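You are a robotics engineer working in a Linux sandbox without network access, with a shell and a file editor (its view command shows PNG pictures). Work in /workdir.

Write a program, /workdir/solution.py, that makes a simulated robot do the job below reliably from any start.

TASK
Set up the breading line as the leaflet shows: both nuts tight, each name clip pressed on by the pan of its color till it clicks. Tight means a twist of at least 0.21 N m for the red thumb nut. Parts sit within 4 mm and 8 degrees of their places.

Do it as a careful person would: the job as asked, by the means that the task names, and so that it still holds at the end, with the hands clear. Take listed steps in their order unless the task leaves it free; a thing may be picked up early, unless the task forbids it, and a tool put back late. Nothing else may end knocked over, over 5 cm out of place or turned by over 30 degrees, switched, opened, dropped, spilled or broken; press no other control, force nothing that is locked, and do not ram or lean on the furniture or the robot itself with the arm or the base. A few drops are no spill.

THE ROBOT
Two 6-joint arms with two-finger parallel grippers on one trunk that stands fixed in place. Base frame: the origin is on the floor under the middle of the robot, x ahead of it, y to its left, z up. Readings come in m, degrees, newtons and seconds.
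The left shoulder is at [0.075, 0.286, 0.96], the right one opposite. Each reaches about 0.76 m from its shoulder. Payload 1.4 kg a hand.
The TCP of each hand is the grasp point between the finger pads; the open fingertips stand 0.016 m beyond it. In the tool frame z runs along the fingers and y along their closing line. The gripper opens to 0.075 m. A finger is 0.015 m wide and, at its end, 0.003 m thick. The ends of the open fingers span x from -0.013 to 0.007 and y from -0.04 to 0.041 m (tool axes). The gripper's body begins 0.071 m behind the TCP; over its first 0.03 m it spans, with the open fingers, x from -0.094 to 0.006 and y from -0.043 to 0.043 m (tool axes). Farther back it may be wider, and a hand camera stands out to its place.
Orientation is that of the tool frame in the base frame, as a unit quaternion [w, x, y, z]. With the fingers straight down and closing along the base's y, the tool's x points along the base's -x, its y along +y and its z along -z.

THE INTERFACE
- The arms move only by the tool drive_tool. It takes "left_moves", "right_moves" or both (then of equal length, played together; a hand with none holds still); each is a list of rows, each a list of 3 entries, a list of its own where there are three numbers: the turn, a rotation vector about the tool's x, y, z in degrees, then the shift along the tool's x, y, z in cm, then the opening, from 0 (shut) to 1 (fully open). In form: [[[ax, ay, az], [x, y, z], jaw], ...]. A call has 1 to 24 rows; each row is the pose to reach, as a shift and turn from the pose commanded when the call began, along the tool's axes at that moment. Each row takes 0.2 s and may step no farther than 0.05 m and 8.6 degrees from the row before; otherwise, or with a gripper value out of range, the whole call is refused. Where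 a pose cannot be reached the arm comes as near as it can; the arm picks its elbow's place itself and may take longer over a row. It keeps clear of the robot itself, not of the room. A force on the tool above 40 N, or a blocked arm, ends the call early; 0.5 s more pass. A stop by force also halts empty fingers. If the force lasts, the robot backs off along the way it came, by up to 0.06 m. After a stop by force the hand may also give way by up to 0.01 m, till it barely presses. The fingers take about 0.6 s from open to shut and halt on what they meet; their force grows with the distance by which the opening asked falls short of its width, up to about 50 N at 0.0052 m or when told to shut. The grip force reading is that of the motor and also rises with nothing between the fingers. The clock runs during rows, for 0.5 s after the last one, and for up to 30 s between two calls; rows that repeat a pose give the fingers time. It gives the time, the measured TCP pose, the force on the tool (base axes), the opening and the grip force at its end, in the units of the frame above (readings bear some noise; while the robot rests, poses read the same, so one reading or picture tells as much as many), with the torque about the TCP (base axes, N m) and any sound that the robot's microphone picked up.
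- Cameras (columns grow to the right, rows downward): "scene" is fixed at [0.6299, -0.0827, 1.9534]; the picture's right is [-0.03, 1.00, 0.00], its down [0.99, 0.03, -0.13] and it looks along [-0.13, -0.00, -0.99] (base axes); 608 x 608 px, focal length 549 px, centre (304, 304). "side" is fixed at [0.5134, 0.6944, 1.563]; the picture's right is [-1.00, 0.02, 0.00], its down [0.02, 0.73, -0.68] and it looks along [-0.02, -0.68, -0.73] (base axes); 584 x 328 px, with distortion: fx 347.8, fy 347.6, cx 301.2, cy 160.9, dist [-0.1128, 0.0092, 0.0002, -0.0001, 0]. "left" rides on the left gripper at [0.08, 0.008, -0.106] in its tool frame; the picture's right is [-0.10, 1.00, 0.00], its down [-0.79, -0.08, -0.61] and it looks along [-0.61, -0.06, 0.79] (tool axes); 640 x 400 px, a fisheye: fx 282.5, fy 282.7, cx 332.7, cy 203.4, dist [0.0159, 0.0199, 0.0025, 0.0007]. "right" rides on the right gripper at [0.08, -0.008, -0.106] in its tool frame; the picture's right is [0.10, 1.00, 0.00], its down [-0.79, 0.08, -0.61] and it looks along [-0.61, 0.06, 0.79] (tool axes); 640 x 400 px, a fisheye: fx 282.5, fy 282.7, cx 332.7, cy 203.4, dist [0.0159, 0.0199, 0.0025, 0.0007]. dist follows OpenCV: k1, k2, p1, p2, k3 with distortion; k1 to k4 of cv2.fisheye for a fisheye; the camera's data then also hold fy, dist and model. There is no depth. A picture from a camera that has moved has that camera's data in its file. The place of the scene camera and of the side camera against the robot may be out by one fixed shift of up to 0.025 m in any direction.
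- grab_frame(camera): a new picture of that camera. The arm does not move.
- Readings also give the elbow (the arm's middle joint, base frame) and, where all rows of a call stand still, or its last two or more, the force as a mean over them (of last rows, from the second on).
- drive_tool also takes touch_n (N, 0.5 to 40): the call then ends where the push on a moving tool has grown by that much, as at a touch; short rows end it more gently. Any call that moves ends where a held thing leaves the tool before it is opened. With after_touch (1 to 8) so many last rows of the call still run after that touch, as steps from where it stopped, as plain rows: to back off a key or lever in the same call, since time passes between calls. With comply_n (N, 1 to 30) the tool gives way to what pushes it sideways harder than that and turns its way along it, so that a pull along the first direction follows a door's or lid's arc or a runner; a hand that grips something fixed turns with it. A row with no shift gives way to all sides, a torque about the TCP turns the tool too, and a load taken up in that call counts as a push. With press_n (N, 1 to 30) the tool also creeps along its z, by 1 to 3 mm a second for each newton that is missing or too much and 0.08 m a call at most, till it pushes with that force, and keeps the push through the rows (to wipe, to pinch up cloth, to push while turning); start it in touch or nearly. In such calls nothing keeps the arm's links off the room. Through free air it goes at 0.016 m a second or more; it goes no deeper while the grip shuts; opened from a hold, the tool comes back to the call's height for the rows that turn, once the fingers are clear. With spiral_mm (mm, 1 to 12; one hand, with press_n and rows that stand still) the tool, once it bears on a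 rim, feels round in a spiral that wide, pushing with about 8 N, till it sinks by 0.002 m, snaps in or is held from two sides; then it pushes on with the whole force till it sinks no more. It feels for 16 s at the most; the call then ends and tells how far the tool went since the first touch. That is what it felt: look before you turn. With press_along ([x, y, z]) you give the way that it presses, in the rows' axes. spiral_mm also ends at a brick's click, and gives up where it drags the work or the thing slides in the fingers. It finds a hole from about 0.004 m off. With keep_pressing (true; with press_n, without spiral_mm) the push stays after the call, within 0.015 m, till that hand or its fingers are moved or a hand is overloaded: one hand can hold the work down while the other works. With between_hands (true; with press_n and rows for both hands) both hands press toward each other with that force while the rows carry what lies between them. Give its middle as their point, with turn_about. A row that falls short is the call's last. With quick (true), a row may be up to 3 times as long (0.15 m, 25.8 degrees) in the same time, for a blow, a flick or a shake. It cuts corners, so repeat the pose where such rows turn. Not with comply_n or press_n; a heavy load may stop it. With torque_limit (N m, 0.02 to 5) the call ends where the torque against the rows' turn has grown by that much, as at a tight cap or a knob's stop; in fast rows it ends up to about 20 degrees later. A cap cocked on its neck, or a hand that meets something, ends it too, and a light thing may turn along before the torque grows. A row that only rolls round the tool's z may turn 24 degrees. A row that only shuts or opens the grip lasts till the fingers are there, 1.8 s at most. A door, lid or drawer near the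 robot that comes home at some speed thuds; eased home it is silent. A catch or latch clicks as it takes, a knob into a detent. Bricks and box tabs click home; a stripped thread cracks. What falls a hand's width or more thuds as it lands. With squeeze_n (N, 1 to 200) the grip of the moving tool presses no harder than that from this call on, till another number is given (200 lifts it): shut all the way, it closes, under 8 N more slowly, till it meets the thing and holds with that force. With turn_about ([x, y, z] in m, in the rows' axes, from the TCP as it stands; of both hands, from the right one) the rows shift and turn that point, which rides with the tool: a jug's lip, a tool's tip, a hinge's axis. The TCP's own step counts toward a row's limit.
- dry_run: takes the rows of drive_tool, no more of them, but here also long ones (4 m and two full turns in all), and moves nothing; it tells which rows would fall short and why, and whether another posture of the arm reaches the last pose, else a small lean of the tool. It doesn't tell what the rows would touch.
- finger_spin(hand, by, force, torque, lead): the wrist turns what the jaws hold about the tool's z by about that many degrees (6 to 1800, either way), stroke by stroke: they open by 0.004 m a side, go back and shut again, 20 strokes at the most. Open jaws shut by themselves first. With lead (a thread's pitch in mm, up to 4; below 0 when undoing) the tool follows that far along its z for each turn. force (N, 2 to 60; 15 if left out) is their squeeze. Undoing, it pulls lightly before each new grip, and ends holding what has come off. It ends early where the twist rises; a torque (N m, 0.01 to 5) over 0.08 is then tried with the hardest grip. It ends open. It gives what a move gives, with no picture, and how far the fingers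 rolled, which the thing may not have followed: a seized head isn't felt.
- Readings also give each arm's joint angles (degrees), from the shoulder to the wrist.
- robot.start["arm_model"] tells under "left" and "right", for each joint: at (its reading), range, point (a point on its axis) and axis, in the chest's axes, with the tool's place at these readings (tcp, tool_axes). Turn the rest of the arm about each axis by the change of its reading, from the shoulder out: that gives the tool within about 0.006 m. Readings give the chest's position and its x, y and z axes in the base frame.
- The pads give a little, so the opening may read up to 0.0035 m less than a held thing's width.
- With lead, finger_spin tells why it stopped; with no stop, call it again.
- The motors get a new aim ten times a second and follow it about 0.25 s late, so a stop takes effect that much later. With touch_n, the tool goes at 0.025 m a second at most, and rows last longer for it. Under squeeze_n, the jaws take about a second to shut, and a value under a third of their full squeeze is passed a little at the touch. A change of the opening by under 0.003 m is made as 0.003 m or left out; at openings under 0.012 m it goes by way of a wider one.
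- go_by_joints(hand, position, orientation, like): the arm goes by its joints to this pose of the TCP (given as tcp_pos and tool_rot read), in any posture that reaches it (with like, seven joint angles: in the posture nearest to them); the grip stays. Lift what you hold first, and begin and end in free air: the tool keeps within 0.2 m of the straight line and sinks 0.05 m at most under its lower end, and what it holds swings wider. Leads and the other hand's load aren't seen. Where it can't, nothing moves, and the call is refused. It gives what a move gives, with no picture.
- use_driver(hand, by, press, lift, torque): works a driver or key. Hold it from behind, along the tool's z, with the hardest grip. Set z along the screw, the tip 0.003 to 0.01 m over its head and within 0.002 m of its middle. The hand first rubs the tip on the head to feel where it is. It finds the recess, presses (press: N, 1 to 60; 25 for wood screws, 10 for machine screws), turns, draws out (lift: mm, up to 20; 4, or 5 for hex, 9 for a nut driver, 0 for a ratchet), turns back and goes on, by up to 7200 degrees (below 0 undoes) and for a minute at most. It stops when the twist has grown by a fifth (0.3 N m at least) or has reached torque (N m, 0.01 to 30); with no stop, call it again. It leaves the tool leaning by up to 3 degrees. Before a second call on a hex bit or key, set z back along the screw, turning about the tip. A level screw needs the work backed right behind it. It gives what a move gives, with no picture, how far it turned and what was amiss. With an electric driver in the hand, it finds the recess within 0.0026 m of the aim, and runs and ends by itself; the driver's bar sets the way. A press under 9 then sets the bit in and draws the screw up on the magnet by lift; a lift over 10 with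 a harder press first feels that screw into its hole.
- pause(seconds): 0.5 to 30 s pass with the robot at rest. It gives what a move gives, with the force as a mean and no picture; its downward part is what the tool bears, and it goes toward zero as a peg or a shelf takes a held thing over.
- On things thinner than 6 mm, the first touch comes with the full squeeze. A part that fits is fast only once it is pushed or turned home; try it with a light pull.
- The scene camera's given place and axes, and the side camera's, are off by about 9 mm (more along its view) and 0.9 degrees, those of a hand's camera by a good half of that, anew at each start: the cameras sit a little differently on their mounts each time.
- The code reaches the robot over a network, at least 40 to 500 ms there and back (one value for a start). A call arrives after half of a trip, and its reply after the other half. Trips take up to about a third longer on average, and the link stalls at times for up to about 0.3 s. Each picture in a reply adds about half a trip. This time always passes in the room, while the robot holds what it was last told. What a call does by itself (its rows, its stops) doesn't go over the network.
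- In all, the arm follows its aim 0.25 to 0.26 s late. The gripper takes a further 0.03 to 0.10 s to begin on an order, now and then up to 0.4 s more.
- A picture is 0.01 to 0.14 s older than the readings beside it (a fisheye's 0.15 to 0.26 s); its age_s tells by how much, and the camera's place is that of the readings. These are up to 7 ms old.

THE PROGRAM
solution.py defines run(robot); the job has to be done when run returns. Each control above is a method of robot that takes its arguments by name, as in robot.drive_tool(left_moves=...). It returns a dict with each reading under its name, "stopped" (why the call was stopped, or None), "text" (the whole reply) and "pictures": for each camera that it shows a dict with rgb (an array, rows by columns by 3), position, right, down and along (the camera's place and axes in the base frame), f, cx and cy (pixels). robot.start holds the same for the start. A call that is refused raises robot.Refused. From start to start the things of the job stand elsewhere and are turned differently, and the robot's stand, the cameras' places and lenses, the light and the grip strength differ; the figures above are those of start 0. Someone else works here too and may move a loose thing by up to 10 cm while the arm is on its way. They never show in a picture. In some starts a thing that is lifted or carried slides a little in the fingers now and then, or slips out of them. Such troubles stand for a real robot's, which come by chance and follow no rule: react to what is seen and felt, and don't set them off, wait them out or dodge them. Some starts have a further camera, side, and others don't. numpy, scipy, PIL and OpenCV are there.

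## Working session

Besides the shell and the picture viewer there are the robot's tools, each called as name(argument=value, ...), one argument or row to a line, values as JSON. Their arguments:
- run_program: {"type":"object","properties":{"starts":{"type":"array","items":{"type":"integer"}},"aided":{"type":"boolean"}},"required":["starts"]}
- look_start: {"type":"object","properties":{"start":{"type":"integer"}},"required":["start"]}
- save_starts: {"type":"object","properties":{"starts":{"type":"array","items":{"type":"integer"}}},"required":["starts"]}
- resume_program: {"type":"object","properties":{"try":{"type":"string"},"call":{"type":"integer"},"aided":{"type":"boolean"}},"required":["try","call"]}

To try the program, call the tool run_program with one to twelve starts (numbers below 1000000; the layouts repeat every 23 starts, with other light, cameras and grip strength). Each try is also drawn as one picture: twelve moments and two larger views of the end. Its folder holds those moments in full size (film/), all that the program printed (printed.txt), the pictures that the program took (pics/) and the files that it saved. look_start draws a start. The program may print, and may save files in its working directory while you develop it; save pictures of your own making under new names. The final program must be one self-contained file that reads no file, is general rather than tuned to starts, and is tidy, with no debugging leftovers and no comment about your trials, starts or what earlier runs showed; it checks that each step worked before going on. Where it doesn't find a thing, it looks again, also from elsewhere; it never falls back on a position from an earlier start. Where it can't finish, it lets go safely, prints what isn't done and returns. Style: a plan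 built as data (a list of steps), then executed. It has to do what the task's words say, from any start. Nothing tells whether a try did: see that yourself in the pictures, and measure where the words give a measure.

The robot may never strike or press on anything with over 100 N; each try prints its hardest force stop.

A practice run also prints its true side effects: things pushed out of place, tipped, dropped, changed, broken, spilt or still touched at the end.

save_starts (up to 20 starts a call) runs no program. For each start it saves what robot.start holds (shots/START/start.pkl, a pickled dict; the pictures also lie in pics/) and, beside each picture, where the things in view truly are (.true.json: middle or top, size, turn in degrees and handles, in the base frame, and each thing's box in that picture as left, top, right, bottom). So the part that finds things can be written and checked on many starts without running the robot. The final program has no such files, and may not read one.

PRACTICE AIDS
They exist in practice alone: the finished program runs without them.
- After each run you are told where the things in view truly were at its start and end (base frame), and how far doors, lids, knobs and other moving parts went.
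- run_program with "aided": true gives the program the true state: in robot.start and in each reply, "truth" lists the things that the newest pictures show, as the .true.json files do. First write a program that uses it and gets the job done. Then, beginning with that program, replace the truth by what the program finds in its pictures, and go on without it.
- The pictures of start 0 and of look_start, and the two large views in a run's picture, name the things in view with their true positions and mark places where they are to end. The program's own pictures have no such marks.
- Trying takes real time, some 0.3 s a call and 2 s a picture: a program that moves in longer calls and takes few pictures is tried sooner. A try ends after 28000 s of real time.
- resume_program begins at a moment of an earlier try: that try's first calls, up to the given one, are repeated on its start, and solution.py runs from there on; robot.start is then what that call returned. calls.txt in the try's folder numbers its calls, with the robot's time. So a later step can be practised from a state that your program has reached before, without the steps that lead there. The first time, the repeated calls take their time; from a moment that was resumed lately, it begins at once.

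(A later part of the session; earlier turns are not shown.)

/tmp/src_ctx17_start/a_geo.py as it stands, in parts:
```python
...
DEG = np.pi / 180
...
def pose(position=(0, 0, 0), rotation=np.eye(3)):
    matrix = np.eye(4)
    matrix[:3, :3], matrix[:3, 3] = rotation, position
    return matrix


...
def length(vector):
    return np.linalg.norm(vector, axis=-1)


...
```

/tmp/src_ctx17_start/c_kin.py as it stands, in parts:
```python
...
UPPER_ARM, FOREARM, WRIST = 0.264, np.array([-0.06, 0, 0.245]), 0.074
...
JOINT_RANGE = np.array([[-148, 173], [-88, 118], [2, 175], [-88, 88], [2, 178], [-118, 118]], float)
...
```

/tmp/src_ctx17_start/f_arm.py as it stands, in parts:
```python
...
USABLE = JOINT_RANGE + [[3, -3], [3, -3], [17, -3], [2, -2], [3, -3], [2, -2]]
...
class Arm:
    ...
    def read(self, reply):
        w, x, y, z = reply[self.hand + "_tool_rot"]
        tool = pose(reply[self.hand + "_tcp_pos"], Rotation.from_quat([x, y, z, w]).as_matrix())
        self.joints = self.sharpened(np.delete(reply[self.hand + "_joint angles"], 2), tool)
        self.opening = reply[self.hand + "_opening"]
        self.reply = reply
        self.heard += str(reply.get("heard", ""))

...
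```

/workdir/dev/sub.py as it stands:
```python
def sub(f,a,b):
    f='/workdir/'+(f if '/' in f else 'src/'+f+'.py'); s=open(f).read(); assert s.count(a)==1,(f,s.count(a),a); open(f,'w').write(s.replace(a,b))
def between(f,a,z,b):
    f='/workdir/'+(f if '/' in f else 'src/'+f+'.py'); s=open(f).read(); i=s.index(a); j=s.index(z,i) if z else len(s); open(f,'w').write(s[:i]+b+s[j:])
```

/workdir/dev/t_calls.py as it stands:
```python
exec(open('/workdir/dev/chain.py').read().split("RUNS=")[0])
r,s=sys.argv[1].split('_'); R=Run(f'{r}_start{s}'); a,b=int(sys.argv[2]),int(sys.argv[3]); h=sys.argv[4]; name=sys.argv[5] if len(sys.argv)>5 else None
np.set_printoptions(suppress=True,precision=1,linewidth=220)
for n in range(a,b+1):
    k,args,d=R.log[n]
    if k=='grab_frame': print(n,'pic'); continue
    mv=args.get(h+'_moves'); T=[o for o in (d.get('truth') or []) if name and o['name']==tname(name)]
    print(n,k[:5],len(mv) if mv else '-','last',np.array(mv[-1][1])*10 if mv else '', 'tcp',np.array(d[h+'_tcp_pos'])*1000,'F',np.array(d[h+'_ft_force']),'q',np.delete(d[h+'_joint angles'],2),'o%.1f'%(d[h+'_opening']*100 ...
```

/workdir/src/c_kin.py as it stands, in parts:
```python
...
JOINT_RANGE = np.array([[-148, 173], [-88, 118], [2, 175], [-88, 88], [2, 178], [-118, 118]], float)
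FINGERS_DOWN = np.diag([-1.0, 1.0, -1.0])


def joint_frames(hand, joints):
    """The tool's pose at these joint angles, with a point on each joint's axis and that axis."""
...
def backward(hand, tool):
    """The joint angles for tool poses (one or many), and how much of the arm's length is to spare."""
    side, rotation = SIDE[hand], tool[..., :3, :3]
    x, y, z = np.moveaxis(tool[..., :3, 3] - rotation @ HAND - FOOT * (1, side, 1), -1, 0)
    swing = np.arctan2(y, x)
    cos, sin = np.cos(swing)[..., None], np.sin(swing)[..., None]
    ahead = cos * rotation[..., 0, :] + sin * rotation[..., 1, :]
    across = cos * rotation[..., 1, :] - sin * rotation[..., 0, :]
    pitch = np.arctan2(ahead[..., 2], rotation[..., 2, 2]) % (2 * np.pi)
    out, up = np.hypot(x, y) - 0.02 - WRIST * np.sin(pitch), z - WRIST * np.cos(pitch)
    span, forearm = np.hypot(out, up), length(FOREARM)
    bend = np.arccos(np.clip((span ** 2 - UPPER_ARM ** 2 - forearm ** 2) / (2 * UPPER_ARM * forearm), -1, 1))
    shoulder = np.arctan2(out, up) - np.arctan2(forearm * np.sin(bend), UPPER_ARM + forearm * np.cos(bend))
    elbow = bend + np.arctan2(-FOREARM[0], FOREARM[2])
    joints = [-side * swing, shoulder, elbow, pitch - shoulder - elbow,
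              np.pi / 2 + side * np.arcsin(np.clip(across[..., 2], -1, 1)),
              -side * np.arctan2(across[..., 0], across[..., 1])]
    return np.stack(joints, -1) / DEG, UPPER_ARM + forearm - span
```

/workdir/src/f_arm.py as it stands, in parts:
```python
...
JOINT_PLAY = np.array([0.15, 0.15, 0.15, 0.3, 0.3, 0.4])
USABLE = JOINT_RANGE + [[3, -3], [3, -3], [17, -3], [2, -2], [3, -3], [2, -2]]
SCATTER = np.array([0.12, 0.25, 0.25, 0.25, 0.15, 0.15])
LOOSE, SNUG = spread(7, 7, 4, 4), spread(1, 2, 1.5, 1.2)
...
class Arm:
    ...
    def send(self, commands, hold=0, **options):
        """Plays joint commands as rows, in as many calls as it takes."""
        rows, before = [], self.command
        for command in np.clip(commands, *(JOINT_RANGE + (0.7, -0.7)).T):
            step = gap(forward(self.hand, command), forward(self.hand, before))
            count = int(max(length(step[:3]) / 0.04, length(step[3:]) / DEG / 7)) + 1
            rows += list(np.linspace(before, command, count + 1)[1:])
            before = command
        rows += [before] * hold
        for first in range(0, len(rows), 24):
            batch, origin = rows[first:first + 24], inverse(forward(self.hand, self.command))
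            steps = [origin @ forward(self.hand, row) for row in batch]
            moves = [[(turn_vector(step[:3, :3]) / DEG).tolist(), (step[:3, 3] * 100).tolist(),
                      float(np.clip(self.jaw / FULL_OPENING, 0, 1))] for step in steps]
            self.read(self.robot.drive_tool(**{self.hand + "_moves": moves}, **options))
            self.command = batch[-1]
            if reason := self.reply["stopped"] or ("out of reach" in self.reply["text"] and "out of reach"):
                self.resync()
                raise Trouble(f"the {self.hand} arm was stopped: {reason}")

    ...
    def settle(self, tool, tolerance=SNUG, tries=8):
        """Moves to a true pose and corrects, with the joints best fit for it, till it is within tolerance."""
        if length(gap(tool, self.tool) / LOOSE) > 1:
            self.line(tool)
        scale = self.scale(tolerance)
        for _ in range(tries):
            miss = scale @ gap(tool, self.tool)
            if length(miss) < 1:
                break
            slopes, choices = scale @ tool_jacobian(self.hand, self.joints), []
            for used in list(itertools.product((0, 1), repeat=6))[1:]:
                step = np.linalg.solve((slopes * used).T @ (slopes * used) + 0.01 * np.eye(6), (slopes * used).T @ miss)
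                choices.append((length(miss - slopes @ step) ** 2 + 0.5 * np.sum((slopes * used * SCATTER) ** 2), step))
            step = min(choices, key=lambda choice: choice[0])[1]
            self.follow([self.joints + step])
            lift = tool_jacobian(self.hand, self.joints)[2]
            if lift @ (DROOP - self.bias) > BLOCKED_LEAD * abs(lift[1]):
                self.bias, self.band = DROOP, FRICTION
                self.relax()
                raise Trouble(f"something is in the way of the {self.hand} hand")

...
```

```bash
cd /workdir && for d in runs/057_*; do echo "== $d"; grep -v "stood a twist" $d/printed.txt | cut -c1-200 | head -8; done
```

```text
== runs/057_start1012
The breading line is set up.
== runs/057_start1013
Trouble in 'set the thumb nuts on the studs': the left arm was stopped: out of reach
the left arm was stopped: stopped in row 24 (left hand): the arm was blocked; the commanded pose is now the measured one
Trouble in 'set the thumb nuts on the studs': the nut 1 is nowhere to be seen
Trouble in 'set the thumb nuts on the studs': the nut 1 is nowhere to be seen
Trouble in 'set the thumb nuts on the studs': the nut 1 is nowhere to be seen
Trouble in 'set the thumb nuts on the studs': the nut 1 is nowhere to be seen
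Trouble in 'set the thumb nuts on the studs': the nut 1 is nowhere to be seen
Trouble in 'set the thumb nuts on the studs': the nut 1 is nowhere to be seen
== runs/057_start1014
Trouble in 'bring the frame within reach': the right arm was stopped: stopped in row 8 (right hand): the held thing left the tool; the commanded pose is now the measured one
Trouble in 'bring the frame within reach': the guard lies where it cannot be taken
Trouble in 'bring the frame within reach': the guard lies where it cannot be taken
Trouble in 'bring the frame within reach': the guard lies where it cannot be taken
Trouble in 'bring the frame within reach': the guard lies where it cannot be taken
Trouble in 'bring the frame within reach': the guard lies where it cannot be taken
Trouble in 'bring the frame within reach': the guard lies where it cannot be taken
Trouble in 'bring the frame within reach': the guard lies where it cannot be taken
== runs/057_start1015
The breading line is set up.
== runs/057_start1016
Trouble in 'lay the grids in their pans': the sifting grid cannot be put down the way it is held
The breading line is set up.
== runs/057_start1017
The breading line is set up.
== runs/057_start1018
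Trouble in 'hang the pans in the frame': something is in the way of the left hand
something is in the way of the left hand
The breading line is set up.
== runs/057_start1019
Trouble in 'set the thumb nuts on the studs': the nut 2 is not where it was expected
The breading line is set up.
== runs/057_start1020
Trouble in 'set the splash guard on its studs': the guard does not go onto its seat
The breading line is set up.
== runs/057_start1021
Trouble in 'set the splash guard on its studs': the guard is not where it was expected
Trouble in 'set the splash guard on its studs': the guard is nowhere to be seen
Trouble in 'set the splash guard on its studs': the guard lies where it cannot be taken
Trouble in 'set the splash guard on its studs': the guard is nowhere to be seen
Trouble in 'set the splash guard on its studs': the guard is nowhere to be seen
Trouble in 'set the splash guard on its studs': the guard is nowhere to be seen
Trouble in 'set the splash guard on its studs': the guard is nowhere to be seen
Trouble in 'set the splash guard on its studs': the guard is nowhere to be seen
== runs/057_start1022
Trouble in 'bring the frame within reach': the starch clip is not where it was expected
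The breading line is set up.
== runs/057_start1023
Trouble in 'bring the frame within reach': the frame is not where it was expected
Trouble in 'set the splash guard on its studs': the guard does not go onto its seat
The breading line is set up.
```

```bash
cd /workdir && export OMP_NUM_THREADS=1 OPENBLAS_NUM_THREADS=1; python dev/t_calls.py 058_1013 280 312 left "nut 1" 2>&1 | cut -c1-260; cat dev/chain.py; cat dev/offline.py; cat dev/wrap.py; cat dev/full.py; cat dev/smoke.py
```

```text
280 drive 2 last [-0.  0.  0.] tcp [471.1  33.8 757.2] F [ 1.1 -1.5 -0.2] q [ 35.8  44.6 100.9   1.3 102.7  16. ] o27.0  [473.  33. 748.] 137 0 [ 539. -284.  819.] -173 0
281 drive 10 last [ -8.   -0.3 -12.6] tcp [471.6  34.4 771.1] F [ 0.8 -2.3 -1.8] q [ 35.7  42.8 100.1   4.2 102.7  15.9] o27.0  [473.  33. 762.] 137 0 [ 539. -284.  819.] -173 0
282 pic
283 drive 22 last [-136.5  -68.1  -45.6] tcp [535.9 -57.9 887.1] F [ 1.8 -1.2  0.9] q [ 34.8  69.6  19.5  61.1  76.8 -21.7] o27.0  [536. -60. 876.] 93 3 [ 539. -284.  819.] -173 0
284 pic
285 drive 21 last [19.7  0.9 42.2] tcp [538.2 -60.5 838.2] F [ 3.1 -1.7 -0.5] q [ 34.5  63.1  44.4  40.8  75.4 -21.8] o27.0  [537. -63. 827.] 92 1 [ 539. -284.  819.] -173 0
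286 drive 7 last [-1.2 -0.1 -0.3] tcp [537.8 -61.  838.2] F [ 6.1 -3.7  0.6] q [ 34.5  63.   44.6  40.6  75.3 -21.6] o27.0  [537. -63. 828.] 92 1 [ 539. -284.  819.] -173 0
287 drive 7 last [-1.7  0.  -0.5] tcp [540.1 -63.8 843.3] F [ 0.7 -0.2 -0.2] q [ 34.6  63.1  43.5  40.7  75.1 -21.6] o27.0  [539. -66. 833.] 92 1 [ 539. -284.  819.] -173 0
288 drive 7 last [ 2.1 -0.9  1.1] tcp [539.3 -64.8 842.9] F [ 4.4 -2.5 -0.1] q [ 34.7  63.1  43.6  40.7  75.1 -21.7] o27.0  [539. -66. 833.] 92 1 [ 539. -284.  819.] -173 0
289 drive 7 last [ 1.1 -0.5 -0.7] tcp [536.2 -62.2 840.6] F [ 0.4  0.9 -0.1] q [ 34.7  63.1  43.7  41.6  75.5 -21.7] o27.0  [536. -63. 830.] 92 1 [ 539. -284.  819.] -173 0
290 pic
291 drive 8 last [ 0.6 -0.5  4.5] tcp [537.2 -64.4 839.4] F [ 1.4 -0.8 -0.2] q [ 34.7  63.1  44.3  40.4  74.9 -21.7] o27.0  [537. -65. 829.] 92 1 [ 539. -284.  819.] -173 0
292 drive 7 last [0.2 0.4 0.7] tcp [538.6 -63.3 838.1] F [ 3.4 -2.8  0.2] q [ 34.7  63.   44.8  39.8  75.3 -21.7] o27.0  [538. -64. 828.] 92 1 [ 539. -284.  819.] -173 0
293 drive 7 last [-0.5 -0.1 -0.8] tcp [537.9 -64.  838.1] F [ 2.6 -1.3  0. ] q [ 34.7  63.   44.8  39.8  75.1 -21.7] o27.0  [538. -65. 827.] 92 1 [ 539. -284.  819.] -173 0
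294 pic
295 drive 8 last [24.4 -3.4 22.3] tcp [537.7 -63.1 829. ] F [-8.7  6.3  2.7] q [ 34.7  64.1  44.6  39.7  75.2 -22.2] o27.0  [537. -64. 819.] 92 0 [ 539. -284.  819.] -173 0
296 drive 6 last [10.6 -1.1  6. ] tcp [536.7 -63.6 828.5] F [-3.1  3.   6.3] q [ 34.8  64.   44.8  39.7  75.3 -22.2] o27.0  [537. -64. 819.] 92 0 [ 539. -284.  819.] -173 0
297 pic
298 drive 5 last [ -8.3 -26.5  -9.8] tcp [535.3 -65.1 829.4] F [4.  1.3 4.2] q [ 35.   63.9  44.9  39.7  75.1 -22.2] o27.0  [537. -64. 819.] 92 0 [ 539. -284.  819.] -173 0
299 pic
300 drive 5 last [ -3.4  51.1 -13. ] tcp [539.9 -59.7 829.3] F [ 2.  -3.5  3.5] q [ 34.5  63.9  44.8  39.6  75.7 -22.3] o27.0  [537. -64. 819.] 92 0 [ 539. -284.  819.] -173 0
301 pic
302 drive 4 last [  1.3 -26.3   3.1] tcp [536.8 -63.7 829.2] F [-5.1  3.   2.7] q [ 34.9  64.   44.7  39.7  75.4 -22.3] o27.0  [537. -64. 819.] 92 0 [ 539. -284.  819.] -173 0
303 drive 4 last [-17.3   3.7  -9.1] tcp [537.1 -63.8 829.9] F [-4.6  3.5 -2. ] q [ 34.8  64.   44.6  39.8  75.4 -22.4] o27.0  [537. -64. 819.] 92 0 [ 539. -284.  819.] -173 0
304 drive 2 last [ 0. -0.  0.] tcp [537.5 -63.1 830.1] F [ 0.4 -0.5 -0.2] q [ 34.8  63.9  44.7  39.7  75.4 -22.3] o36.0  [537. -64. 819.] 92 0 [ 539. -284.  819.] -173 0
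305 drive 9 last [-16.6   2.3 -25.1] tcp [540.7 -63.7 865. ] F [-2.6  1.8  0.1] q [ 34.7  63.3  38.1  46.   75.3 -22.4] o36.0  [537. -64. 819.] 92 0 [ 539. -284.  819.] -173 0
306 pic
Traceback (most recent call last):
  File "/workdir/dev/t_calls.py", line 5, in <module>
    k,args,d=R.log[n]
             ~~~~~^^^
KeyError: 307
exec(open('/workdir/dev/offline.py').read())
import ev,re,os
class Run:
    def __init__(s,t):
        s.t=t; d=rundir(t); s.S,L=pickle.load(open(d+'/states.pkl','rb')); s.L={l[0]:l for l in L}; s.trace=open(d+'/trace.txt').read().split('\n')
        st,log=pickle.load(open(d+'/log.pkl','rb')); log=[l for l in log if l[0]!='note']; n0=len(open(d+'/calls.txt').read().strip().split('\n'))-len(log)
        s.log={n0+1+k:l for k,l in enumerate(log)}
    def picture(s,n):
        p=dict(list(s.log[n][2]['pictures'].values())[0]); p['rgb']=cv2.imdecode(p['rgb'],1); return p
    def truth(s,n):
        last={}
        for k in range(max(min(s.log),n-60),n+1):
            by={}
            for o in (s.log[k][2].get('truth') or []): by.setdefault(o['name'],[]).append(o)
            last.update({a:b for a,b in by.items() if len(b)>=len(last.get(a,[])) or k==n})
        return sum(last.values(),[])
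    def true_rel(s,n,name,near):
        T=s.truth(n); org,yaw=ev.errors(T,True); F=flat_pose(*org,yaw)
        return min((inverse(F)@true_pose(o) for o in T if o['name']==tname(name)),key=lambda a:length(a[:3,3]-near))
    def moves(s,pat):
        cur=None
        for l in s.trace:
            m=re.match(r' *(\d+) +\d+s move (.*) (left|right) (p\S+ h\d+ t\S+) cost \S+ (\w+)',l)
            if m: cur=(int(m[1]),m[2],m[4]) if re.search(pat,m[2]) and m[5]=='seat' and m[4].endswith('t0') else None; ci=None
            elif cur and 'close_in ->' in l: ci=ci or int(l.split()[0])
            elif cur and '!!' in l: cur=None
            elif cur and 'let_go ->' in l: yield cur+(ci,int(l.split()[0])); cur=None
W0=[None]
def world_at(R,n,after=False):
    W=World(Fake(ST0)); _restore(W,pickle.loads(R.L[n][3 if after else 2])); return W
ST0=load(0)
def chain(R,n0,name,n1,released=lambda p:None):
    mine=prev=None; out={}
    for n in sorted(k for k in R.L if n0<k<=n1):
        W=world_at(R,n); p=W.parts[name]; arm=[a for a in W.arms if a.hand==R.L[n][1]][0]; target=None
        if mine is None:
            f=Part(name,p.kind,p.colour); p.cov,p.stretch=f.cov,f.stretch; p.doubt(SURVEYED); target=p
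        elif p.holder and not mine.holder:
            T=prev@inverse(p.in_hand); g=min(p.kind.grasps,key=lambda g:np.abs(g-inverse(p.in_hand)).sum()); off=gap(inverse(mine.pose@g)@T,np.eye(4))
            p.in_hand=inverse(g@nudge(np.eye(4),off*(1,0,1,0,1,0))); p.pose=arm.tool@p.in_hand; p.cov,p.stretch=mine.cov,mine.stretch; p.loosen(.6,2); target=p
        elif mine.holder and not p.holder:
            p.cov,p.stretch=mine.cov,mine.stretch; p.pose[2,3]=(W.frame.pose@p.seat.pose)[2,3]+p.seat.thread; p.doubt(spread(2,2,1.5,2.5)); released(p); target=p
        else: p.pose,p.cov,p.stretch,p.in_hand=mine.pose,mine.cov,mine.stretch,mine.in_hand
        W.robot.next={'pictures':{arm.hand:R.picture(n)}}; fit=W.look(arm,target); mine=p; prev=pickle.loads(R.L[n][3])['parts'][name]['pose']
        at=inverse(W.frame.pose)@p.pose; out[n]=((at[:3,3]-R.true_rel(n,name,at[:3,3])[:3,3])/MM,p.agreement,fit)
    return out
RUNS=['042_start%d'%s for s in(117,120,121,124,126,127,128,131,134)]
def report(pat,runs=RUNS,verbose=True,**k):
    A=[]
    for t in runs:
        R=Run(t)
        for n0,name,g,ci,n1 in R.moves(pat):
            o=chain(R,n0,name,n1,**k); ks=sorted(o); e=[o[ci][0],o[ks[-2]][0],o[n1][0]]; A.append(e)
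            if verbose: print(t[-3:],n0,name[:4],g,*['(%4.1f %4.1f %4.1f)'%tuple(v) for v in e],'%.2f %.2f'%(o[ci][1],o[n1][1]),flush=True)
    print('med',np.median(np.array(A)[...,2],0).round(1),'rms',*np.sqrt((np.array(A)**2).mean(0)).round(1),'top',*np.sort(length(np.array(A)[...,:2]),0)[-3:].T.round(1),flush=True)

exec(open('/workdir/dev/env.py').read())
LEAF=pickle.load(open('/workdir/leaf.pkl','rb'))
def truth_world(s):
    st=load(s); R=Fake(st); W=World(R); th=truth(s)
    for p in W.parts.values():
        o=[o for o in th if o['name']==tname(p.name)][0]; th.remove(o); p.pose=true_pose(o)
    W.leaflet=LEAF[s%23]
    return W
def _restore(world,st):
    arms={a.hand:a for a in world.arms}; vars(world).update(st['world'])
    for n,d in st['parts'].items():
        p=world.parts[n]; vars(p).update(d); p.holder=arms.get(p.holder); p.seat=None if p.seat is None else SEATS[p.seat]
    for h,d in st['arms'].items():
        a=arms[h]; vars(a).update(d); a.load=world.parts.get(a.load)
def rundir(t): return glob.glob(f'/workdir/runs/{t}*')[0]
def state_world(t,mark):
    d=rundir(t); S,L=pickle.load(open(d+'/states.pkl','rb')); st=pickle.load(open(d+'/log.pkl','rb'))[0]
    W=World(Fake(load(0))); _restore(W,pickle.loads(S[mark][1] if isinstance(mark,str) else [l for l in L if l[0]==abs(mark)][0][3 if mark>0 else 2])); return W
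def pictures(t,n0=None):
    d=rundir(t); st,log=pickle.load(open(d+'/log.pkl','rb')); total=len(open(d+'/calls.txt').read().strip().split('\n')); n=total-sum(l[0]!='note' for l in log); P={}
    for name,k,r in log:
        if name=='note': continue
        n+=1
        if name=='grab_frame': P[n]=list(r['pictures'].values())[0]; P[n]['rgb']=cv2.imdecode(P[n]['rgb'],1)
    return P


def wrap(d,p=360): return (d+p/2)%p-p/2
import pickle as _pk, time as _t, base64 as _b, zlib as _z, traceback as _tb, os as _os, sys as _sys
class Rec:
    def __init__(s,robot): s.r=robot; s.start=robot.start; s.Refused=robot.Refused; s.log=[]; s.n=globals().get('CALL0',0); s.truth=None; s.time=0
    def __getattr__(s,n):
        f=getattr(s.r,n)
        def g(**k):
            d=f(**k); s.n+=1
            if d.get('truth'): s.truth=d['truth']
            if n!='grab_frame':
                if d.get('stopped'): say('!! STOP',s.n,d['stopped'][:90])
                snd=[l for l in d['text'].split('\n') if 'sound' in l.lower() or 'heard' in l.lower()]
                if snd: say('!! SND',s.n,snd)
            s.log.append(_z.compress(_pk.dumps((n,k,dict(d,pictures={c:dict(p,rgb=cv2.imencode('.jpg',p['rgb'],[1,96,cv2.IMWRITE_JPEG_SAMPLING_FACTOR,cv2.IMWRITE_JPEG_SAMPLING_FACTOR_444])[1]) for c,p in d['pictures'].items()}) if n=='grab_frame' else {a:b for a,b in d.items() if a!='pictures'})),1)); s.time=d.get('time_s',getattr(s,'time',0)); return d
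        return g
    def note(s,*a): s.log.append(_z.compress(_pk.dumps(('note',a,None))))
    def save(s):
        _pk.dump((s.start,[_pk.loads(_z.decompress(l)) for l in s.log]),open('log.pkl','wb'))
np.set_printoptions(suppress=True,precision=1,linewidth=200)
def g6(v): return np.r_[v[:3]/MM,v[3:]/DEG]
def ori(yaw=0,pitch=0): return rot_z(yaw)@rot_y(-pitch)@FINGERS_DOWN
def _draw(fit,sc=2):
    im=cv2.resize((255*(fit.view.rgb/255.)**.8).astype('u1'),None,fx=sc,fy=sc,interpolation=cv2.INTER_CUBIC)
    if len(fit.owner)>=10:
        for p,m in zip(fit.linearise(fit.state)[0],fit.match):
            cv2.circle(im,tuple(int(v) for v in ((p+.5)*sc-.5)*8),5,(0,255,0) if m>0.3 else (255,0,255),-1,cv2.LINE_AA,3)
    return im[::-1,::-1,::-1].copy() if fit.view.fisheye else im[...,::-1]
def _state(world):
    return dict(parts={n:{k:(v.hand if k=='holder' and v else SEATS.index(v) if k=='seat' and v else v) for k,v in vars(p).items() if k not in('shape','kind')} for n,p in world.parts.items()},
        arms={a.hand:{k:(v.name if k=='load' and v else v) for k,v in vars(a).items() if k not in('robot','reply')} for a in world.arms},
        world={k:v for k,v in vars(world).items() if k not in('robot','parts','frame','arms')})
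def _restore(world,st):
    arms={a.hand:a for a in world.arms}; vars(world).update(st['world'])
    if 'table' in st: world.table=np.array([[.3,-.5],[.8,.5]])
    for n,d in st['parts'].items():
        p=world.parts[n]; vars(p).update(d); p.holder=arms.get(p.holder); p.seat=None if p.seat is None else SEATS[p.seat]
        if p.cov.shape==(6,6): p.cov=block_diag(p.cov,np.zeros((3,3)))
    for h,d in st['arms'].items():
        a=arms[h]; vars(a).update(d); a.load=world.parts.get(a.load)
        if globals().get('RESET'): a.band=FRICTION
STATES={}; LOOKS=[]; VERBOSE=False; FOCUS=[None]
def mark(world,name):
    STATES[name]=(world.robot.n,_pk.dumps(_state(world))); print('MARK',name,world.robot.n,flush=True)
_look=World.look
def _look2(self,arm,*a,**k):
    before=_pk.dumps(_state(self)); fit=_look(self,arm,*a,**k); n=self.robot.n
    LOOKS.append((n,arm.hand,before,_pk.dumps(_state(self))))
    _os.makedirs('fit',exist_ok=True); cv2.imwrite(f'fit/{n:04d}.jpg',_draw(fit),[1,75])
    if True:
        f=arm.load or FOCUS[0]
        say('             look',n,g6(gap(fit.camera,fit.starts[0])),'frame %.2f/%d'%(self.frame.agreement,self.frame.seen),f and '%s %.2f/%d'%(f.name,f.agreement,f.seen))
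    return fit
World.look=_look2
def guarded(robot,body):
    robot=Rec(robot)
    if 'RESUME' in globals():
        pic=dict(rgb=np.zeros((8,8,3),'u1'),right=EX,down=EY,along=EZ,position=EX,f=1,cx=0,cy=0); robot.start=dict(robot.start,pictures=dict(left=pic,right=pic))
        for h in SIDE:
            for k,v in(('_tool_rot',[1,0,0,0]),('_tcp_pos',[.3,0,1]),('_opening',0)): robot.start.setdefault(h+k,v)
    world=WORLD[0]=World(robot)
    if 'RESUME' in globals(): _restore(world,_pk.loads(_z.decompress(_b.b64decode(RESUME))))
    try: body(world)
    except Exception: print(_tb.format_exc()[-1200:])
    robot.save(); _pk.dump((STATES,LOOKS),open('states.pkl','wb'))
_follow=Arm.follow
def _follow2(self,path,*a,**k):
    q,b,w=self.joints,self.bias,self.band
    try: _follow(self,path,*a,**k)
    finally: self.robot.note('follow',self.hand,self.robot.n,q,np.array(path)[-1],self.joints,b,w,k.get('free',True))
Arm.follow=_follow2
LOGF=open('trace.txt','w') if 'open' in dir(__builtins__) or True else None
def say(*a): print(*a,file=LOGF,flush=True)
_TN={'frame':'breading frame','white pan':'white breading pan','yellow pan':'yellow breading pan','orange pan':'orange breading pan','guard':'splash guard','bridge':'drip bridge','nut':'red thumb nut','egg clip':'egg name clip','crumbs clip':'crumbs name clip','starch clip':'starch name clip','cup':'fork cup'}
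def true_rel(world,part):
    T=world.robot.truth; T=T['things'] if isinstance(T,dict) else T
    if not T: return ''
    n=part.name.rstrip(' 12'); c=[o for o in T if o['name']==_TN.get(n,n)]; f=[o for o in T if o['name']=='breading frame']
    if not c or not f: return 'unseen'
    o=min(c,key=lambda o:length(np.array(o['centre'][:2])-part.pose[:2,3])); f=f[0]
    F=flat_pose(*f['centre'][:2],f['yaw'])@pose((-0.0275,-0.0015,0))
    if part is world.frame: return 'TRUE %.3f %.3f %.0f'%(*F[:2,3],f['yaw'])
    p=apply(inverse(F),o['centre'])/MM; return 'TRUE(%.0f %.0f z%.0f yaw%.0f tilt%.0f)'%(p[0],p[1],(o['foot_top_z'][0]-TABLE)/MM,wrap(o['yaw']-f['yaw']),o['tilt'])
def clock(world):
    return '%4d %4.0fs'%(world.robot.n,world.robot.time)
WORLD=[None]
def _trace(name,before=None,after=None):
    f=globals()[name]
    def g(*a,**k):
        w=WORLD[0]
        if before: say(clock(w),name,before(*a))
        r=f(*a,**k)
        try:
            if after: say(clock(w),' ',name,'->',after(r,*a))
        except Exception as e: say('trace error',name,e)
        return r
    globals()[name]=g
def _rel(w,p): 
    at=inverse(w.frame.pose)@p.pose; return '%s (%.1f %.1f z%.1f yaw%.1f tilt%.1f) %.2f/%d %s'%(p.name,*at[:3,3]/MM,yaw_of(at),tilt_of(at),p.agreement,p.seen,true_rel(w,p))
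def _gn(kind,g): return 'p%d h%d'%(PITCHES[g%14],g//28)
def _mv(w,p,way,seat=None):
    FOCUS[0]=p; mark(w,'m%d'%w.robot.n,True)
    return '%s %s %s t%d cost %.1f %s'%(p.name,way.arm.hand,_gn(p.kind,way.grasp),TWISTS[way.twist],way.cost,'seat' if way.spot is None else 'spot %.2f %.2f %.2f'%tuple(way.spot[:3,3]))
def _tw(w,t):
    FOCUS[0]=w.frame; mark(w,'m%d'%w.robot.n,True)
    return '%s %s from %.3f %.3f %.0f to %.3f %.3f %.0f'%(t.arm.hand,_gn(FRAME,t.grasp),*w.frame.pose[:2,3],yaw_of(w.frame.pose),*t.frames[-1][:2,3],yaw_of(t.frames[-1]))
def mark(world,name,quiet=False):
    STATES[name]=(world.robot.n,_pk.dumps(_state(world)))
if 'move' in globals():
    _trace('move',_mv); _trace('tow_frame',_tw,lambda r,w,t:'%.3f %.3f %.1f %.2f %s'%(*w.frame.pose[:2,3],yaw_of(w.frame.pose),w.frame.agreement,true_rel(w,w.frame)))
    _trace('pick',None,lambda r,w,p,way:'open %.1f off %s %.2f/%d'%(way.arm.opening/MM,g6(gap(inverse(p.in_hand),p.kind.grasps[way.grasp])),p.agreement,p.seen))
    _trace('close_in',None,lambda r,w,a,*k:_rel(w,a.load)); _trace('held_fast',None,lambda r,w,a,s:'%s %s'%(r,_rel(w,a.load))); _trace('check_guard',None,lambda r,w:_rel(w,w.parts['guard'])); _trace('look_down_on',None,lambda r,w,*k:' '.join('%s:%.2f/%d:%.0f,%.0f,%.0f'%(p.name[:2],p.agreement,p.seen,length(misfit(w,p,p.seat)[:2])/MM,misfit(w,p,p.seat)[2]/MM,length(misfit(w,p,p.seat)[3:])/DEG) for p in w.seated())); _trace('let_go',lambda w,a,*k:_rel(w,a.load),lambda r,w,*k:_rel(w,FOCUS[0]))
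    _trace('screw_down',lambda w,n:(FOCUS.__setitem__(0,n),mark(w,'m%d'%w.robot.n),n.name)[2],lambda r,w,n:_rel(w,n)); _trace('recover',lambda w:'',lambda r,w:' '.join('%.2f'%p.mark for p in w.loose()))
    _trace('press_home',None,lambda r,a:'%s %s'%(r,a.reply[a.hand+'_ft_force'])); _trace('next_offset',None,lambda r,w,a,s,m:'%s after %s %s'%(r/MM,np.array(m[-1])/MM,true_rel(w,a.load)))
    _print=print
    def print(*a,**k):
        if 'file' not in k: say('!!',*a); _print(WORLD[0].robot.n,*[str(v)[-1200:] if 'Traceback' in str(v) else str(v).split("': ")[-1][:60] for v in a])
        else: _print(*a,**k)

_bear=Arm.bear
def _bear2(self,path,force=(0,0,0),pace=GENTLE,**k):
    _bear(self,path,force,pace,**k)
    if pace is STEADY: say(clock(WORLD[0]),'stroke',self.hand,'T',self.reply[self.hand+'_torque'][2],'o%.1f'%(self.opening/MM),true_rel(WORLD[0],FOCUS[0]))
Arm.bear=_bear2
def _mid(w,p): return '%s (%.0f %.0f z%.0f yaw%.0f tilt%.0f)'%(p.name,*(apply(inverse(w.frame.pose)@p.pose,p.shape.bounds.mean(0))/MM),wrap(yaw_of(p.pose)-yaw_of(w.frame.pose)),tilt_of(p.pose))
def _tmid(world,part):
    T=world.robot.truth or []; n=part.name.rstrip(' 12'); c=[o for o in T if o['name']==_TN.get(n,n)]; f=[o for o in T if o['name']=='breading frame']
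    if not c or not f: return 'unseen'
    o=min(c,key=lambda o:length(np.array(o['centre'][:2])-part.pose[:2,3])); f=f[0]; F=flat_pose(*f['centre'][:2],f['yaw'])@pose((-0.0275,-0.0015,0))
    return 'TRUE(%.0f %.0f z%.0f yaw%.0f tilt%.0f)'%(*(apply(inverse(F),o['centre'])/MM),wrap(o['yaw']-f['yaw']),o['tilt'])
if 'hunt' in globals():
    _trace('hunt',lambda w,p:(FOCUS.__setitem__(0,p),mark(w,'h%d'%w.robot.n),p.name)[2],lambda r,w,p:_mid(w,p)+' '+_tmid(w,p))
    _lay=Part.lay
    def _lay2(self,at,f): _lay(self,at,f); say(clock(WORLD[0]),'   lay',_mid(WORLD[0],self))
    Part.lay=_lay2
def body(world):
    first=0 if "RESUME" not in globals() else 4 if world.seated() else 3
    for k in range(len(PLAN))[first:globals().get('LAST',99)]:
        if not carry_out(world,k): print('NOT DONE',PLAN[k][0]); break
    say(clock(world),'end')
def run(robot): guarded(robot,body)
exec(open('/workdir/dev/offline.py').read())
class Sim:
    class Refused(Exception): pass
    def __init__(s,n):
        s.start=load(n); s.q={h:np.delete(s.start[h+'_joint angles'],2) for h in SIDE}; s.T={h:forward(h,s.q[h]) for h in SIDE}; s.o={h:.075 for h in SIDE}; s.t=0; s.width=0.02; s.n=0; s.tq=0
    def reply(s):
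        d=dict(stopped=None,text='',heard='snap',time_s=s.t); s.n+=1
        for h in SIDE:
            T=forward(h,s.q[h]); x,y,z,w=Rotation.from_matrix(T[:3,:3]).as_quat()
            d.update({h+'_tool_rot':[w,x,y,z],h+'_tcp_pos':T[:3,3],h+'_joint angles':np.insert(s.q[h],2,0),h+'_opening':s.o[h],h+'_torque':[0,0,s.tq],h+'_ft_force':[0,0,0]})
        return d
    def go_by_joints(s,**k): return s.reply()
    def drive_tool(s,**k):
        for h in SIDE:
            if h+'_moves' in k:
                r=k[h+'_moves']; T0=s.T[h]; b=FRICTION*np.random.uniform(.85,1.15,6)
                for row in r:
                    s.T[h]=T0@pose(np.array(row[1])/100,turn(np.array(row[0])*DEG)); c=backward(h,s.T[h])[0]-DROOP; w=b+LOADED_FRICTION*SHOULDER*np.sin(c.clip(0)*DEG); s.q[h]=np.clip(s.q[h],c-w,c+w)
                s.o[h]=r[-1][2]*.075 or s.width; s.t+=len(r)*.2+.8
        return s.reply()
def look(self,arm,target=None):
    self.robot.t+=.6
    for p in self.parts.values():
        p.seen=p.matched=20.
        if p.holder: p.pose=p.holder.tool@p.in_hand
    import types; return types.SimpleNamespace(blank_others=lambda b:None)
World.check_name=lambda *a:None; World.look=look; Part.refitted=lambda s,*a:s; World.survey_again=lambda s:None
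_s=shut_on
def shut_on(arm,part,width,*k): arm.robot.width=width; arm.robot.tq=0.6*(len(part.twists)>28); _s(arm,part,width,*k)
held_fast=lambda *a:True
_mv=move
def move(w,p,way,seat=None): print('  ',p.name,way.arm.hand,'%.0f'%way.cost,way.spot is None,end=';'); _mv(w,p,way,seat)
_tf=tow_frame
def tow_frame(w,t): _tf(w,t); print('tow',t.frames[-1][:2,3],w.frame.pose[:2,3])
for s in map(int,sys.argv[1:]):
    W0=truth_world(s); R=Sim(s); W=World(R); W.leaflet=W0.leaflet
    for n,p in W.parts.items(): p.pose=W0.parts[n].pose
    W.outline_table(); t0=time.time()
    for k in range(1,len(PLAN)): print(PLAN[k][0],carry_out(W,k),round(R.t),R.n,round(time.time()-t0))
```

```bash
cd /workdir && sed -n 225,262p runs/057_start1013/calls.txt | cut -c1-220; ls runs/057_start1013 runs/057_start1013/pics | head -40; cat runs/062_start1013/printed.txt | head -40 | cut -c1-300
```

```text
225 550.1 s grab_frame
226 552.5 s drive_tool
227 554.7 s drive_tool
228 554.8 s grab_frame
229 557.2 s drive_tool
230 559.0 s drive_tool
231 559.1 s grab_frame
232 561.5 s drive_tool
233 561.6 s grab_frame
234 564.2 s drive_tool
235 564.4 s grab_frame
236 566.8 s drive_tool
237 568.2 s drive_tool
238 569.5 s drive_tool
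239 572.4 s drive_tool
240 572.5 s grab_frame
241 579.4 s drive_tool
242 582.0 s drive_tool
243 587.6 s drive_tool
244 590.0 s drive_tool
245 590.1 s grab_frame
246 594.6 s drive_tool
247 594.7 s grab_frame
248 600.0 s drive_tool
249 600.2 s grab_frame
250 601.6 s drive_tool
251 604.2 s drive_tool
252 604.4 s grab_frame
253 611.5 s drive_tool
254 611.6 s grab_frame
255 619.0 s drive_tool
256 624.5 s drive_tool
257 629.9 s drive_tool
258 630.8 s drive_tool
259 636.2 s drive_tool
260 637.1 s drive_tool
261 642.5 s drive_tool
262 643.3 s drive_tool
runs/057_start1013:
calls.txt
film.png
printed.txt
solution.py
stopped None
left_tcp_pos [0.5402, -0.063, 0.911]
left_ft_force [-2.1, 2.0, 1.6]
left_opening 0.027
left_joint angles [35.1, 69.3, 0.0, 15.5, 62.2, 77.4, -21.4]
right_tcp_pos [0.1332, -0.5695, 1.0623]
right_ft_force [0.1, -0.6, -0.6]
right_opening 0.0357
right_joint angles [-74.8, -0.1, 0.0, 84.9, 79.8, 90.1, 0.1]
taken
breading frame [0.442, -0.202, 0.778] -89.0 0
splash guard [0.538, -0.173, 0.835] -89.0 0
red thumb nut [0.539, -0.063, 0.891] 93.0 2
red thumb nut [0.539, -0.283, 0.819] -145.0 0ls: cannot access 'runs/057_start1013/pics': No such file or directory
```

```bash
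cd /workdir && grep -v "look " runs/058_start1013/trace.txt | cut -c1-200 | head -60; ls runs/*/states.pkl | wc -l; ls runs/*/states.pkl | tail -60 | tr '\n' ' '
```

```text
  24  128s   look_down_on -> 
  24  128s move nut 2 right p28 h3 t0 cost 5.4 spot 0.49 -0.53 0.74
  39  196s   pick -> open 26.7 off [-0.3 -0.3  0.4 -0.5 -0.4 -0. ] 0.70/39
  43  213s   close_in -> nut 2 (351.6 -102.6 z11.8 yaw15.7 tilt0.2) 0.60/39 TRUE(350 -99 z11 yaw173 tilt1)
  44  217s let_go nut 2 (351.6 -102.6 z11.8 yaw15.7 tilt0.2) 0.60/39 TRUE(349 -103 z0 yaw173 tilt0)
  48  222s   let_go -> nut 2 (351.0 -106.4 z0.8 yaw15.7 tilt0.1) 0.64/57 TRUE(349 -103 z0 yaw173 tilt0)
  48  222s move egg clip right p10 h0 t0 cost 5.4 spot 0.37 0.05 0.74
  59  255s   pick -> open 19.2 off [ 0.   0.1  0.  -0.4  0.1 -0.2] 0.84/37
  64  274s   close_in -> egg clip (-227.7 -238.2 z10.6 yaw60.9 tilt0.4) 0.83/37 TRUE(-226 -240 z10 yaw61 tilt0)
  65  278s let_go egg clip (-227.7 -238.2 z10.6 yaw60.9 tilt0.4) 0.83/37 TRUE(-223 -240 z0 yaw61 tilt0)
  69  283s   let_go -> egg clip (-224.5 -238.7 z0.2 yaw60.8 tilt0.1) 0.83/58 TRUE(-222 -240 z0 yaw61 tilt0)
  69  283s move crumbs clip right p10 h0 t0 cost 5.3 spot 0.37 -0.49 0.74
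  79  318s   pick -> open 19.2 off [-0.3  0.   0.3  0.   0.2  0.1] 0.75/37
  83  334s   close_in -> crumbs clip (316.1 -228.3 z10.2 yaw90.6 tilt0.2) 0.74/37 TRUE(318 -226 z10 yaw91 tilt1)
  84  337s let_go crumbs clip (316.1 -228.3 z10.2 yaw90.6 tilt0.2) 0.74/37 TRUE(317 -228 z1 yaw92 tilt1)
  88  342s   let_go -> crumbs clip (314.6 -229.7 z-0.2 yaw91.4 tilt0.1) 0.81/58 TRUE(317 -228 z0 yaw92 tilt0)
  88  342s move starch clip right p10 h0 t0 cost 6.2 spot 0.37 -0.62 0.74
 100  375s   pick -> open 19.2 off [ 0.3  0.1 -0.1 -0.2 -0.4 -0.1] 0.88/37
 105  392s   close_in -> starch clip (442.1 -225.7 z11.2 yaw1.0 tilt0.3) 0.89/36 TRUE(443 -222 z9 yaw-179 tilt0)
 106  394s let_go starch clip (442.1 -225.7 z11.2 yaw1.0 tilt0.3) 0.89/36 TRUE(442 -227 z0 yaw-179 tilt0)
 110  399s   let_go -> starch clip (440.7 -231.1 z0.5 yaw0.6 tilt0.1) 0.87/57 TRUE(442 -227 z0 yaw-179 tilt0)
 110  399s move guard right p28 h3 t0 cost 13.2 spot 0.60 -0.36 0.80
 123  438s   pick -> open 3.5 off [-0.6 -1.3 -0.3  1.4  0.3 -0. ] 0.67/128
 129  461s   close_in -> guard (172.9 0.0 z68.2 yaw-89.9 tilt0.2) 0.49/128 TRUE(175 -1 z69 yaw-89 tilt0)
 130  464s let_go guard (172.9 0.0 z68.2 yaw-89.9 tilt0.2) 0.49/128 TRUE(176 2 z61 yaw-89 tilt1)
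 134  470s   let_go -> guard (174.0 2.9 z57.8 yaw-89.8 tilt0.0) 0.59/161 TRUE(177 2 z58 yaw-89 tilt0)
 134  470s tow_frame right p10 h12 from 0.604 -0.183 -91 to 0.433 -0.181 -90
 171  568s   tow_frame -> 0.441 -0.179 -90.0 0.65 TRUE 0.441 -0.175 -90
 174  586s   look_down_on -> 
 174  586s   check_guard -> guard (164.9 29.0 z57.7 yaw-82.9 tilt0.2) 0.73/215 TRUE(167 29 z58 yaw-82 tilt0)
 174  586s move guard right p28 h3 t0 cost 2.2 seat
 185  639s   pick -> open 3.5 off [ 0.4 -0.1  1.3  0.5 -0.3  0.2] 0.45/129
 209  700s   close_in -> guard (-0.9 101.8 z85.5 yaw0.1 tilt4.6) 0.48/121 TRUE(-8 102 z75 yaw0 tilt6)
 212  706s   next_offset -> [3. 0.] after [ 0.   0.  20.6] TRUE(-8 102 z75 yaw0 tilt5)
 225  734s   close_in -> guard (2.9 98.0 z83.4 yaw0.2 tilt3.5) 0.59/123 TRUE(-4 98 z79 yaw1 tilt4)
 227  737s let_go guard (5.1 97.2 z61.3 yaw-0.1 tilt1.7) 0.59/123 TRUE(-2 97 z58 yaw0 tilt3)
 231  746s   let_go -> guard (-1.4 97.4 z60.0 yaw-0.0 tilt0.5) 0.64/155 TRUE(-2 99 z58 yaw0 tilt0)
 231  746s move nut 2 right p20 h3 t0 cost 0.8 seat
 247  788s   pick -> open 26.7 off [0.2 0.  0.4 0.2 0.4 0. ] 0.70/40
 257  816s   close_in -> nut 2 (109.4 99.0 z81.6 yaw120.4 tilt0.4) 0.69/40 TRUE(110 100 z81 yaw-82 tilt1)
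 265  831s   held_fast -> True nut 2 (108.2 97.7 z71.6 yaw120.7 tilt0.3) 0.71/40 TRUE(109 99 z71 yaw-83 tilt0)
 265  831s let_go nut 2 (108.2 97.7 z71.6 yaw120.7 tilt0.3) 0.71/40 TRUE(109 99 z71 yaw-83 tilt0)
 269  837s   let_go -> nut 2 (108.1 97.7 z71.4 yaw120.0 tilt0.6) 0.77/51 TRUE(109 99 z71 yaw-83 tilt0)
 269  837s move nut 1 left p35 h11 t0 cost 5.4 seat
 282  876s   pick -> open 27.0 off [-0.4  0.2  0.1  0.1  0.  -0. ] 0.65/42
 294  913s   close_in -> nut 1 (-109.1 98.3 z80.1 yaw44.8 tilt0.2) 0.52/42 TRUE(-110 98 z79 yaw-178 tilt1)
 302  931s   held_fast -> True nut 1 (-109.6 98.2 z71.7 yaw44.3 tilt0.5) 0.52/42 TRUE(-111 97 z71 yaw-178 tilt0)
 302  931s let_go nut 1 (-109.6 98.2 z71.7 yaw44.3 tilt0.5) 0.52/42 TRUE(-111 97 z71 yaw-178 tilt0)
 306  937s   let_go -> nut 1 (-109.5 97.8 z72.0 yaw45.0 tilt0.5) 0.71/59 TRUE(-111 97 z71 yaw-178 tilt0)
 306  937s end
61
runs/015_start21/states.pkl runs/017_start21/states.pkl runs/018_start21/states.pkl runs/019_start21/states.pkl runs/020_start21/states.pkl runs/021_start21/states.pkl runs/022_start7/states.pkl runs/023_start21/states.pkl runs/024_start21/states.pkl runs/025_start21/states.pkl runs/026_start21/states.pkl runs/027_start21/states.pkl runs/028_start21/states.pkl runs/029_start0/states.pkl runs/029_start10/states.pkl runs/029_start14/states.pkl runs/029_start17/states.pkl runs/029_start22/states.pkl runs/029_start7/states.pkl runs/031_start14/states.pkl runs/032_start14/states.pkl runs/033_start0/states.pkl runs/034_start7/states.pkl runs/035_start0/states.pkl runs/035_start10/states.pkl runs/035_start14/states.pkl runs/035_start17/states.pkl runs/035_start22/states.pkl runs/035_start7/states.pkl runs/036_start0/states.pkl runs/037_start33/states.pkl runs/037_start43/states.pkl runs/038_start100/states.pkl runs/038_start101/states.pkl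 runs/038_start103/states.pkl runs/039_start95/states.pkl runs/040_start95/states.pkl runs/041_start95/states.pkl runs/042_start123/states.pkl runs/042_start130/states.pkl runs/042_start133/states.pkl runs/044_start140/states.pkl runs/044_start141/states.pkl runs/044_start142/states.pkl runs/044_start143/states.pkl runs/044_start145/states.pkl runs/044_start146/states.pkl runs/045_start145/states.pkl runs/045_start146/states.pkl runs/045_start148/states.pkl runs/050_start303/states.pkl runs/050_start309/states.pkl runs/050_start317/states.pkl runs/051_start318/states.pkl runs/053_start323/states.pkl runs/054_start323/states.pkl runs/055_start323/states.pkl runs/058_start1013/states.pkl runs/058_start1014/states.pkl runs/058_start1021/states.pkl 
```

```bash
cd /workdir && export OMP_NUM_THREADS=1 OPENBLAS_NUM_THREADS=1; python - <<'E'
exec(open('/workdir/dev/sub.py').read())
sub('c_kin','''    bend = np.arccos(np.clip((span ** 2 - UPPER_ARM ** 2 - forearm ** 2) / (2 * UPPER_ARM * forearm), -1, 1))
''','''    bend = np.arccos(np.clip((span ** 2 - UPPER_ARM ** 2 - forearm ** 2) / (2 * UPPER_ARM * forearm), -1, 1))
    bend = np.maximum(bend, LEAST_BEND)
''')
sub('c_kin','''FINGERS_DOWN = np.diag([-1.0, 1.0, -1.0])
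''','''FINGERS_DOWN = np.diag([-1.0, 1.0, -1.0])
# A straighter arm than this cannot be steered by the tool's pose.
LEAST_BEND = 12 * DEG
''')
sub('f_arm','''USABLE = JOINT_RANGE + [[3, -3], [3, -3], [17, -3], [2, -2], [3, -3], [2, -2]]
''','''USABLE = JOINT_RANGE + [[3, -3], [3, -3], [21, -3], [2, -2], [3, -3], [2, -2]]
''')
sub('f_arm','''np.clip(commands, *(JOINT_RANGE + (0.7, -0.7)).T)''','''np.clip(commands, *(USABLE + (-1.4, 1.4)).T)''')
sub('f_arm','''                choices.append((length(miss''','''                step = np.clip(self.joints + step, *USABLE.T) - self.joints
                choices.append((length(miss''')
E
cat dev/env.py | head -40; ls dev
```

```text
import pickle,json,glob,sys,time,os
for _f in [f[9:] for f in sorted(glob.glob('/workdir/src/*.py'))]+['dev/models.py']: exec(compile(open('/workdir/'+_f).read(),_f,'exec'))
def wrap(d,p=360): return (d+p/2)%p-p/2
np.set_printoptions(suppress=True,precision=2,linewidth=220)
def load(s): return pickle.load(open(f'/workdir/shots/{s}/start.pkl','rb'))
def truth(s):
    out={}
    for c in ('scene','side','left','right'):
        try: t=json.load(open(f'/workdir/shots/{s}/pics/000_{c}.true.json'))['things']
        except FileNotFoundError: continue
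        for o in t: out[(o['name'],tuple(o['centre']))]=o
    return [o for o in out.values() if o['name'] in KIND]
def toolpose(d,h):
    q=d[h+'_tool_rot']; return pose(d[h+'_tcp_pos'],Rotation.from_quat([q[1],q[2],q[3],q[0]]).as_matrix())
def g6(v): return np.r_[v[:3]/MM,v[3:]/DEG]
def draw(fit,sc=2,rot=True,gamma=0.8):
    im=cv2.resize((255*(fit.view.rgb/255.)**gamma).astype('u1'),None,fx=sc,fy=sc,interpolation=cv2.INTER_CUBIC)
    if len(fit.owner)>=10:
        px=fit.linearise(fit.state)[0]
        for p,m in zip(px,getattr(fit,'match',np.zeros(len(px)))):
            cv2.circle(im,tuple(int(v) for v in ((p+.5)*sc-.5)*8),6,(0,255,0) if m>0.3 else (255,0,255),-1,cv2.LINE_AA,3)
    return im[::-1,::-1].copy() if rot and fit.view.fisheye else im
def sheet(ims,nc,out='/workdir/v/a.png'):
    h=max(i.shape[0] for i in ims);w=max(i.shape[1] for i in ims)
    ims=[cv2.copyMakeBorder(i,0,h-i.shape[0],0,w-i.shape[1],0) for i in ims]
    while len(ims)%nc: ims.append(np.zeros_like(ims[0]))
    cv2.imwrite(out,np.vstack([np.hstack(ims[i:i+nc]) for i in range(0,len(ims),nc)])[...,::-1])
def rough_mask(view,tool,opening):
    cam=inverse(view.stated)@tool
    g=opening/2/MM
    hulls=[[(x,s*(g+y),z) for x,y,z in[(8,-2,20),(-14,-2,20),(8,5,20),(-14,5,20),(10,-3,-70),(-90,-3,-70),(10,32,-60),(-90,32,-60)]] for s in(-1,1)]
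    hulls+=[[(x,y,z) for x in(-100,10) for y in(-62,62) for z in(-66,-160)]]
    for h in hulls:
        h=np.array(h)*MM; t=np.linspace(0,1,7)[:,None,None,None]
        P=(h[:,None]*t+h[None]*(1-t)).reshape(-1,3)
        cv2.fillConvexPoly(view.usable,cv2.convexHull(view.project(apply(cam,P)).astype('i4')),0)
def ray(view,px):
    p=(np.asarray(px,float)-view.centre)/view.focal; r=length(p); a=r.copy() if np.ndim(r) else r
    if view.fisheye:
        for _ in range(20): a=r/np.polyval([*view.dist[3::-1],1],a**2)
_m.py
_s.py
cam.py
chain.py
close.py
dims.py
dims2.py
dims3.py
drop.py
e1.py
e10.py
e11.py
e12.py
e13.py
e2.py
e3.py
e4.py
e5.py
e6.py
e7.py
e8.py
e9.py
env.py
errs.py
ev.py
fingerfit.py
fits.py
fl.py
full.py
fv.py
jl.py
kin.py
layouts.py
mk.py
mk_surv.py
models.py
offline.py
peek.py
peek2.py
plot.py
raw.py
replay.py
short.py
smoke.py
sub.py
t_143.py
t_145.py
t_146.py
t_calls.py
t_ci.py
t_contact.py
t_cup2.py
t_cup3.py
t_cup4.py
t_deck.py
t_face.py
t_fast.py
t_find.py
t_fric.py
t_fric2.py
t_grid.py
t_grid2.py
t_h0.py
t_h1.py
t_hf.py
t_insp.py
t_insp2.py
t_j.py
t_lock.py
t_lock2.py
t_look.py
t_mem.py
t_name.py
t_name2.py
t_person.py
t_piv.py
t_plan.py
t_rel.py
t_ride.py
t_room.py
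t_scan.py
t_slip.py
t_slips.py
t_str.py
t_surv.py
t_surv2.py
t_surv3.py
t_surv4.py
t_survey.py
t_sv.py
t_tow.py
t_track.py
t_tw.py
t_tw2.py
t_var.py
t_wind.py
t_x.py
tr.sh
tx.py
wrap.py
x1.py
x2.py
x3.py
x4.py
xlib.py
```

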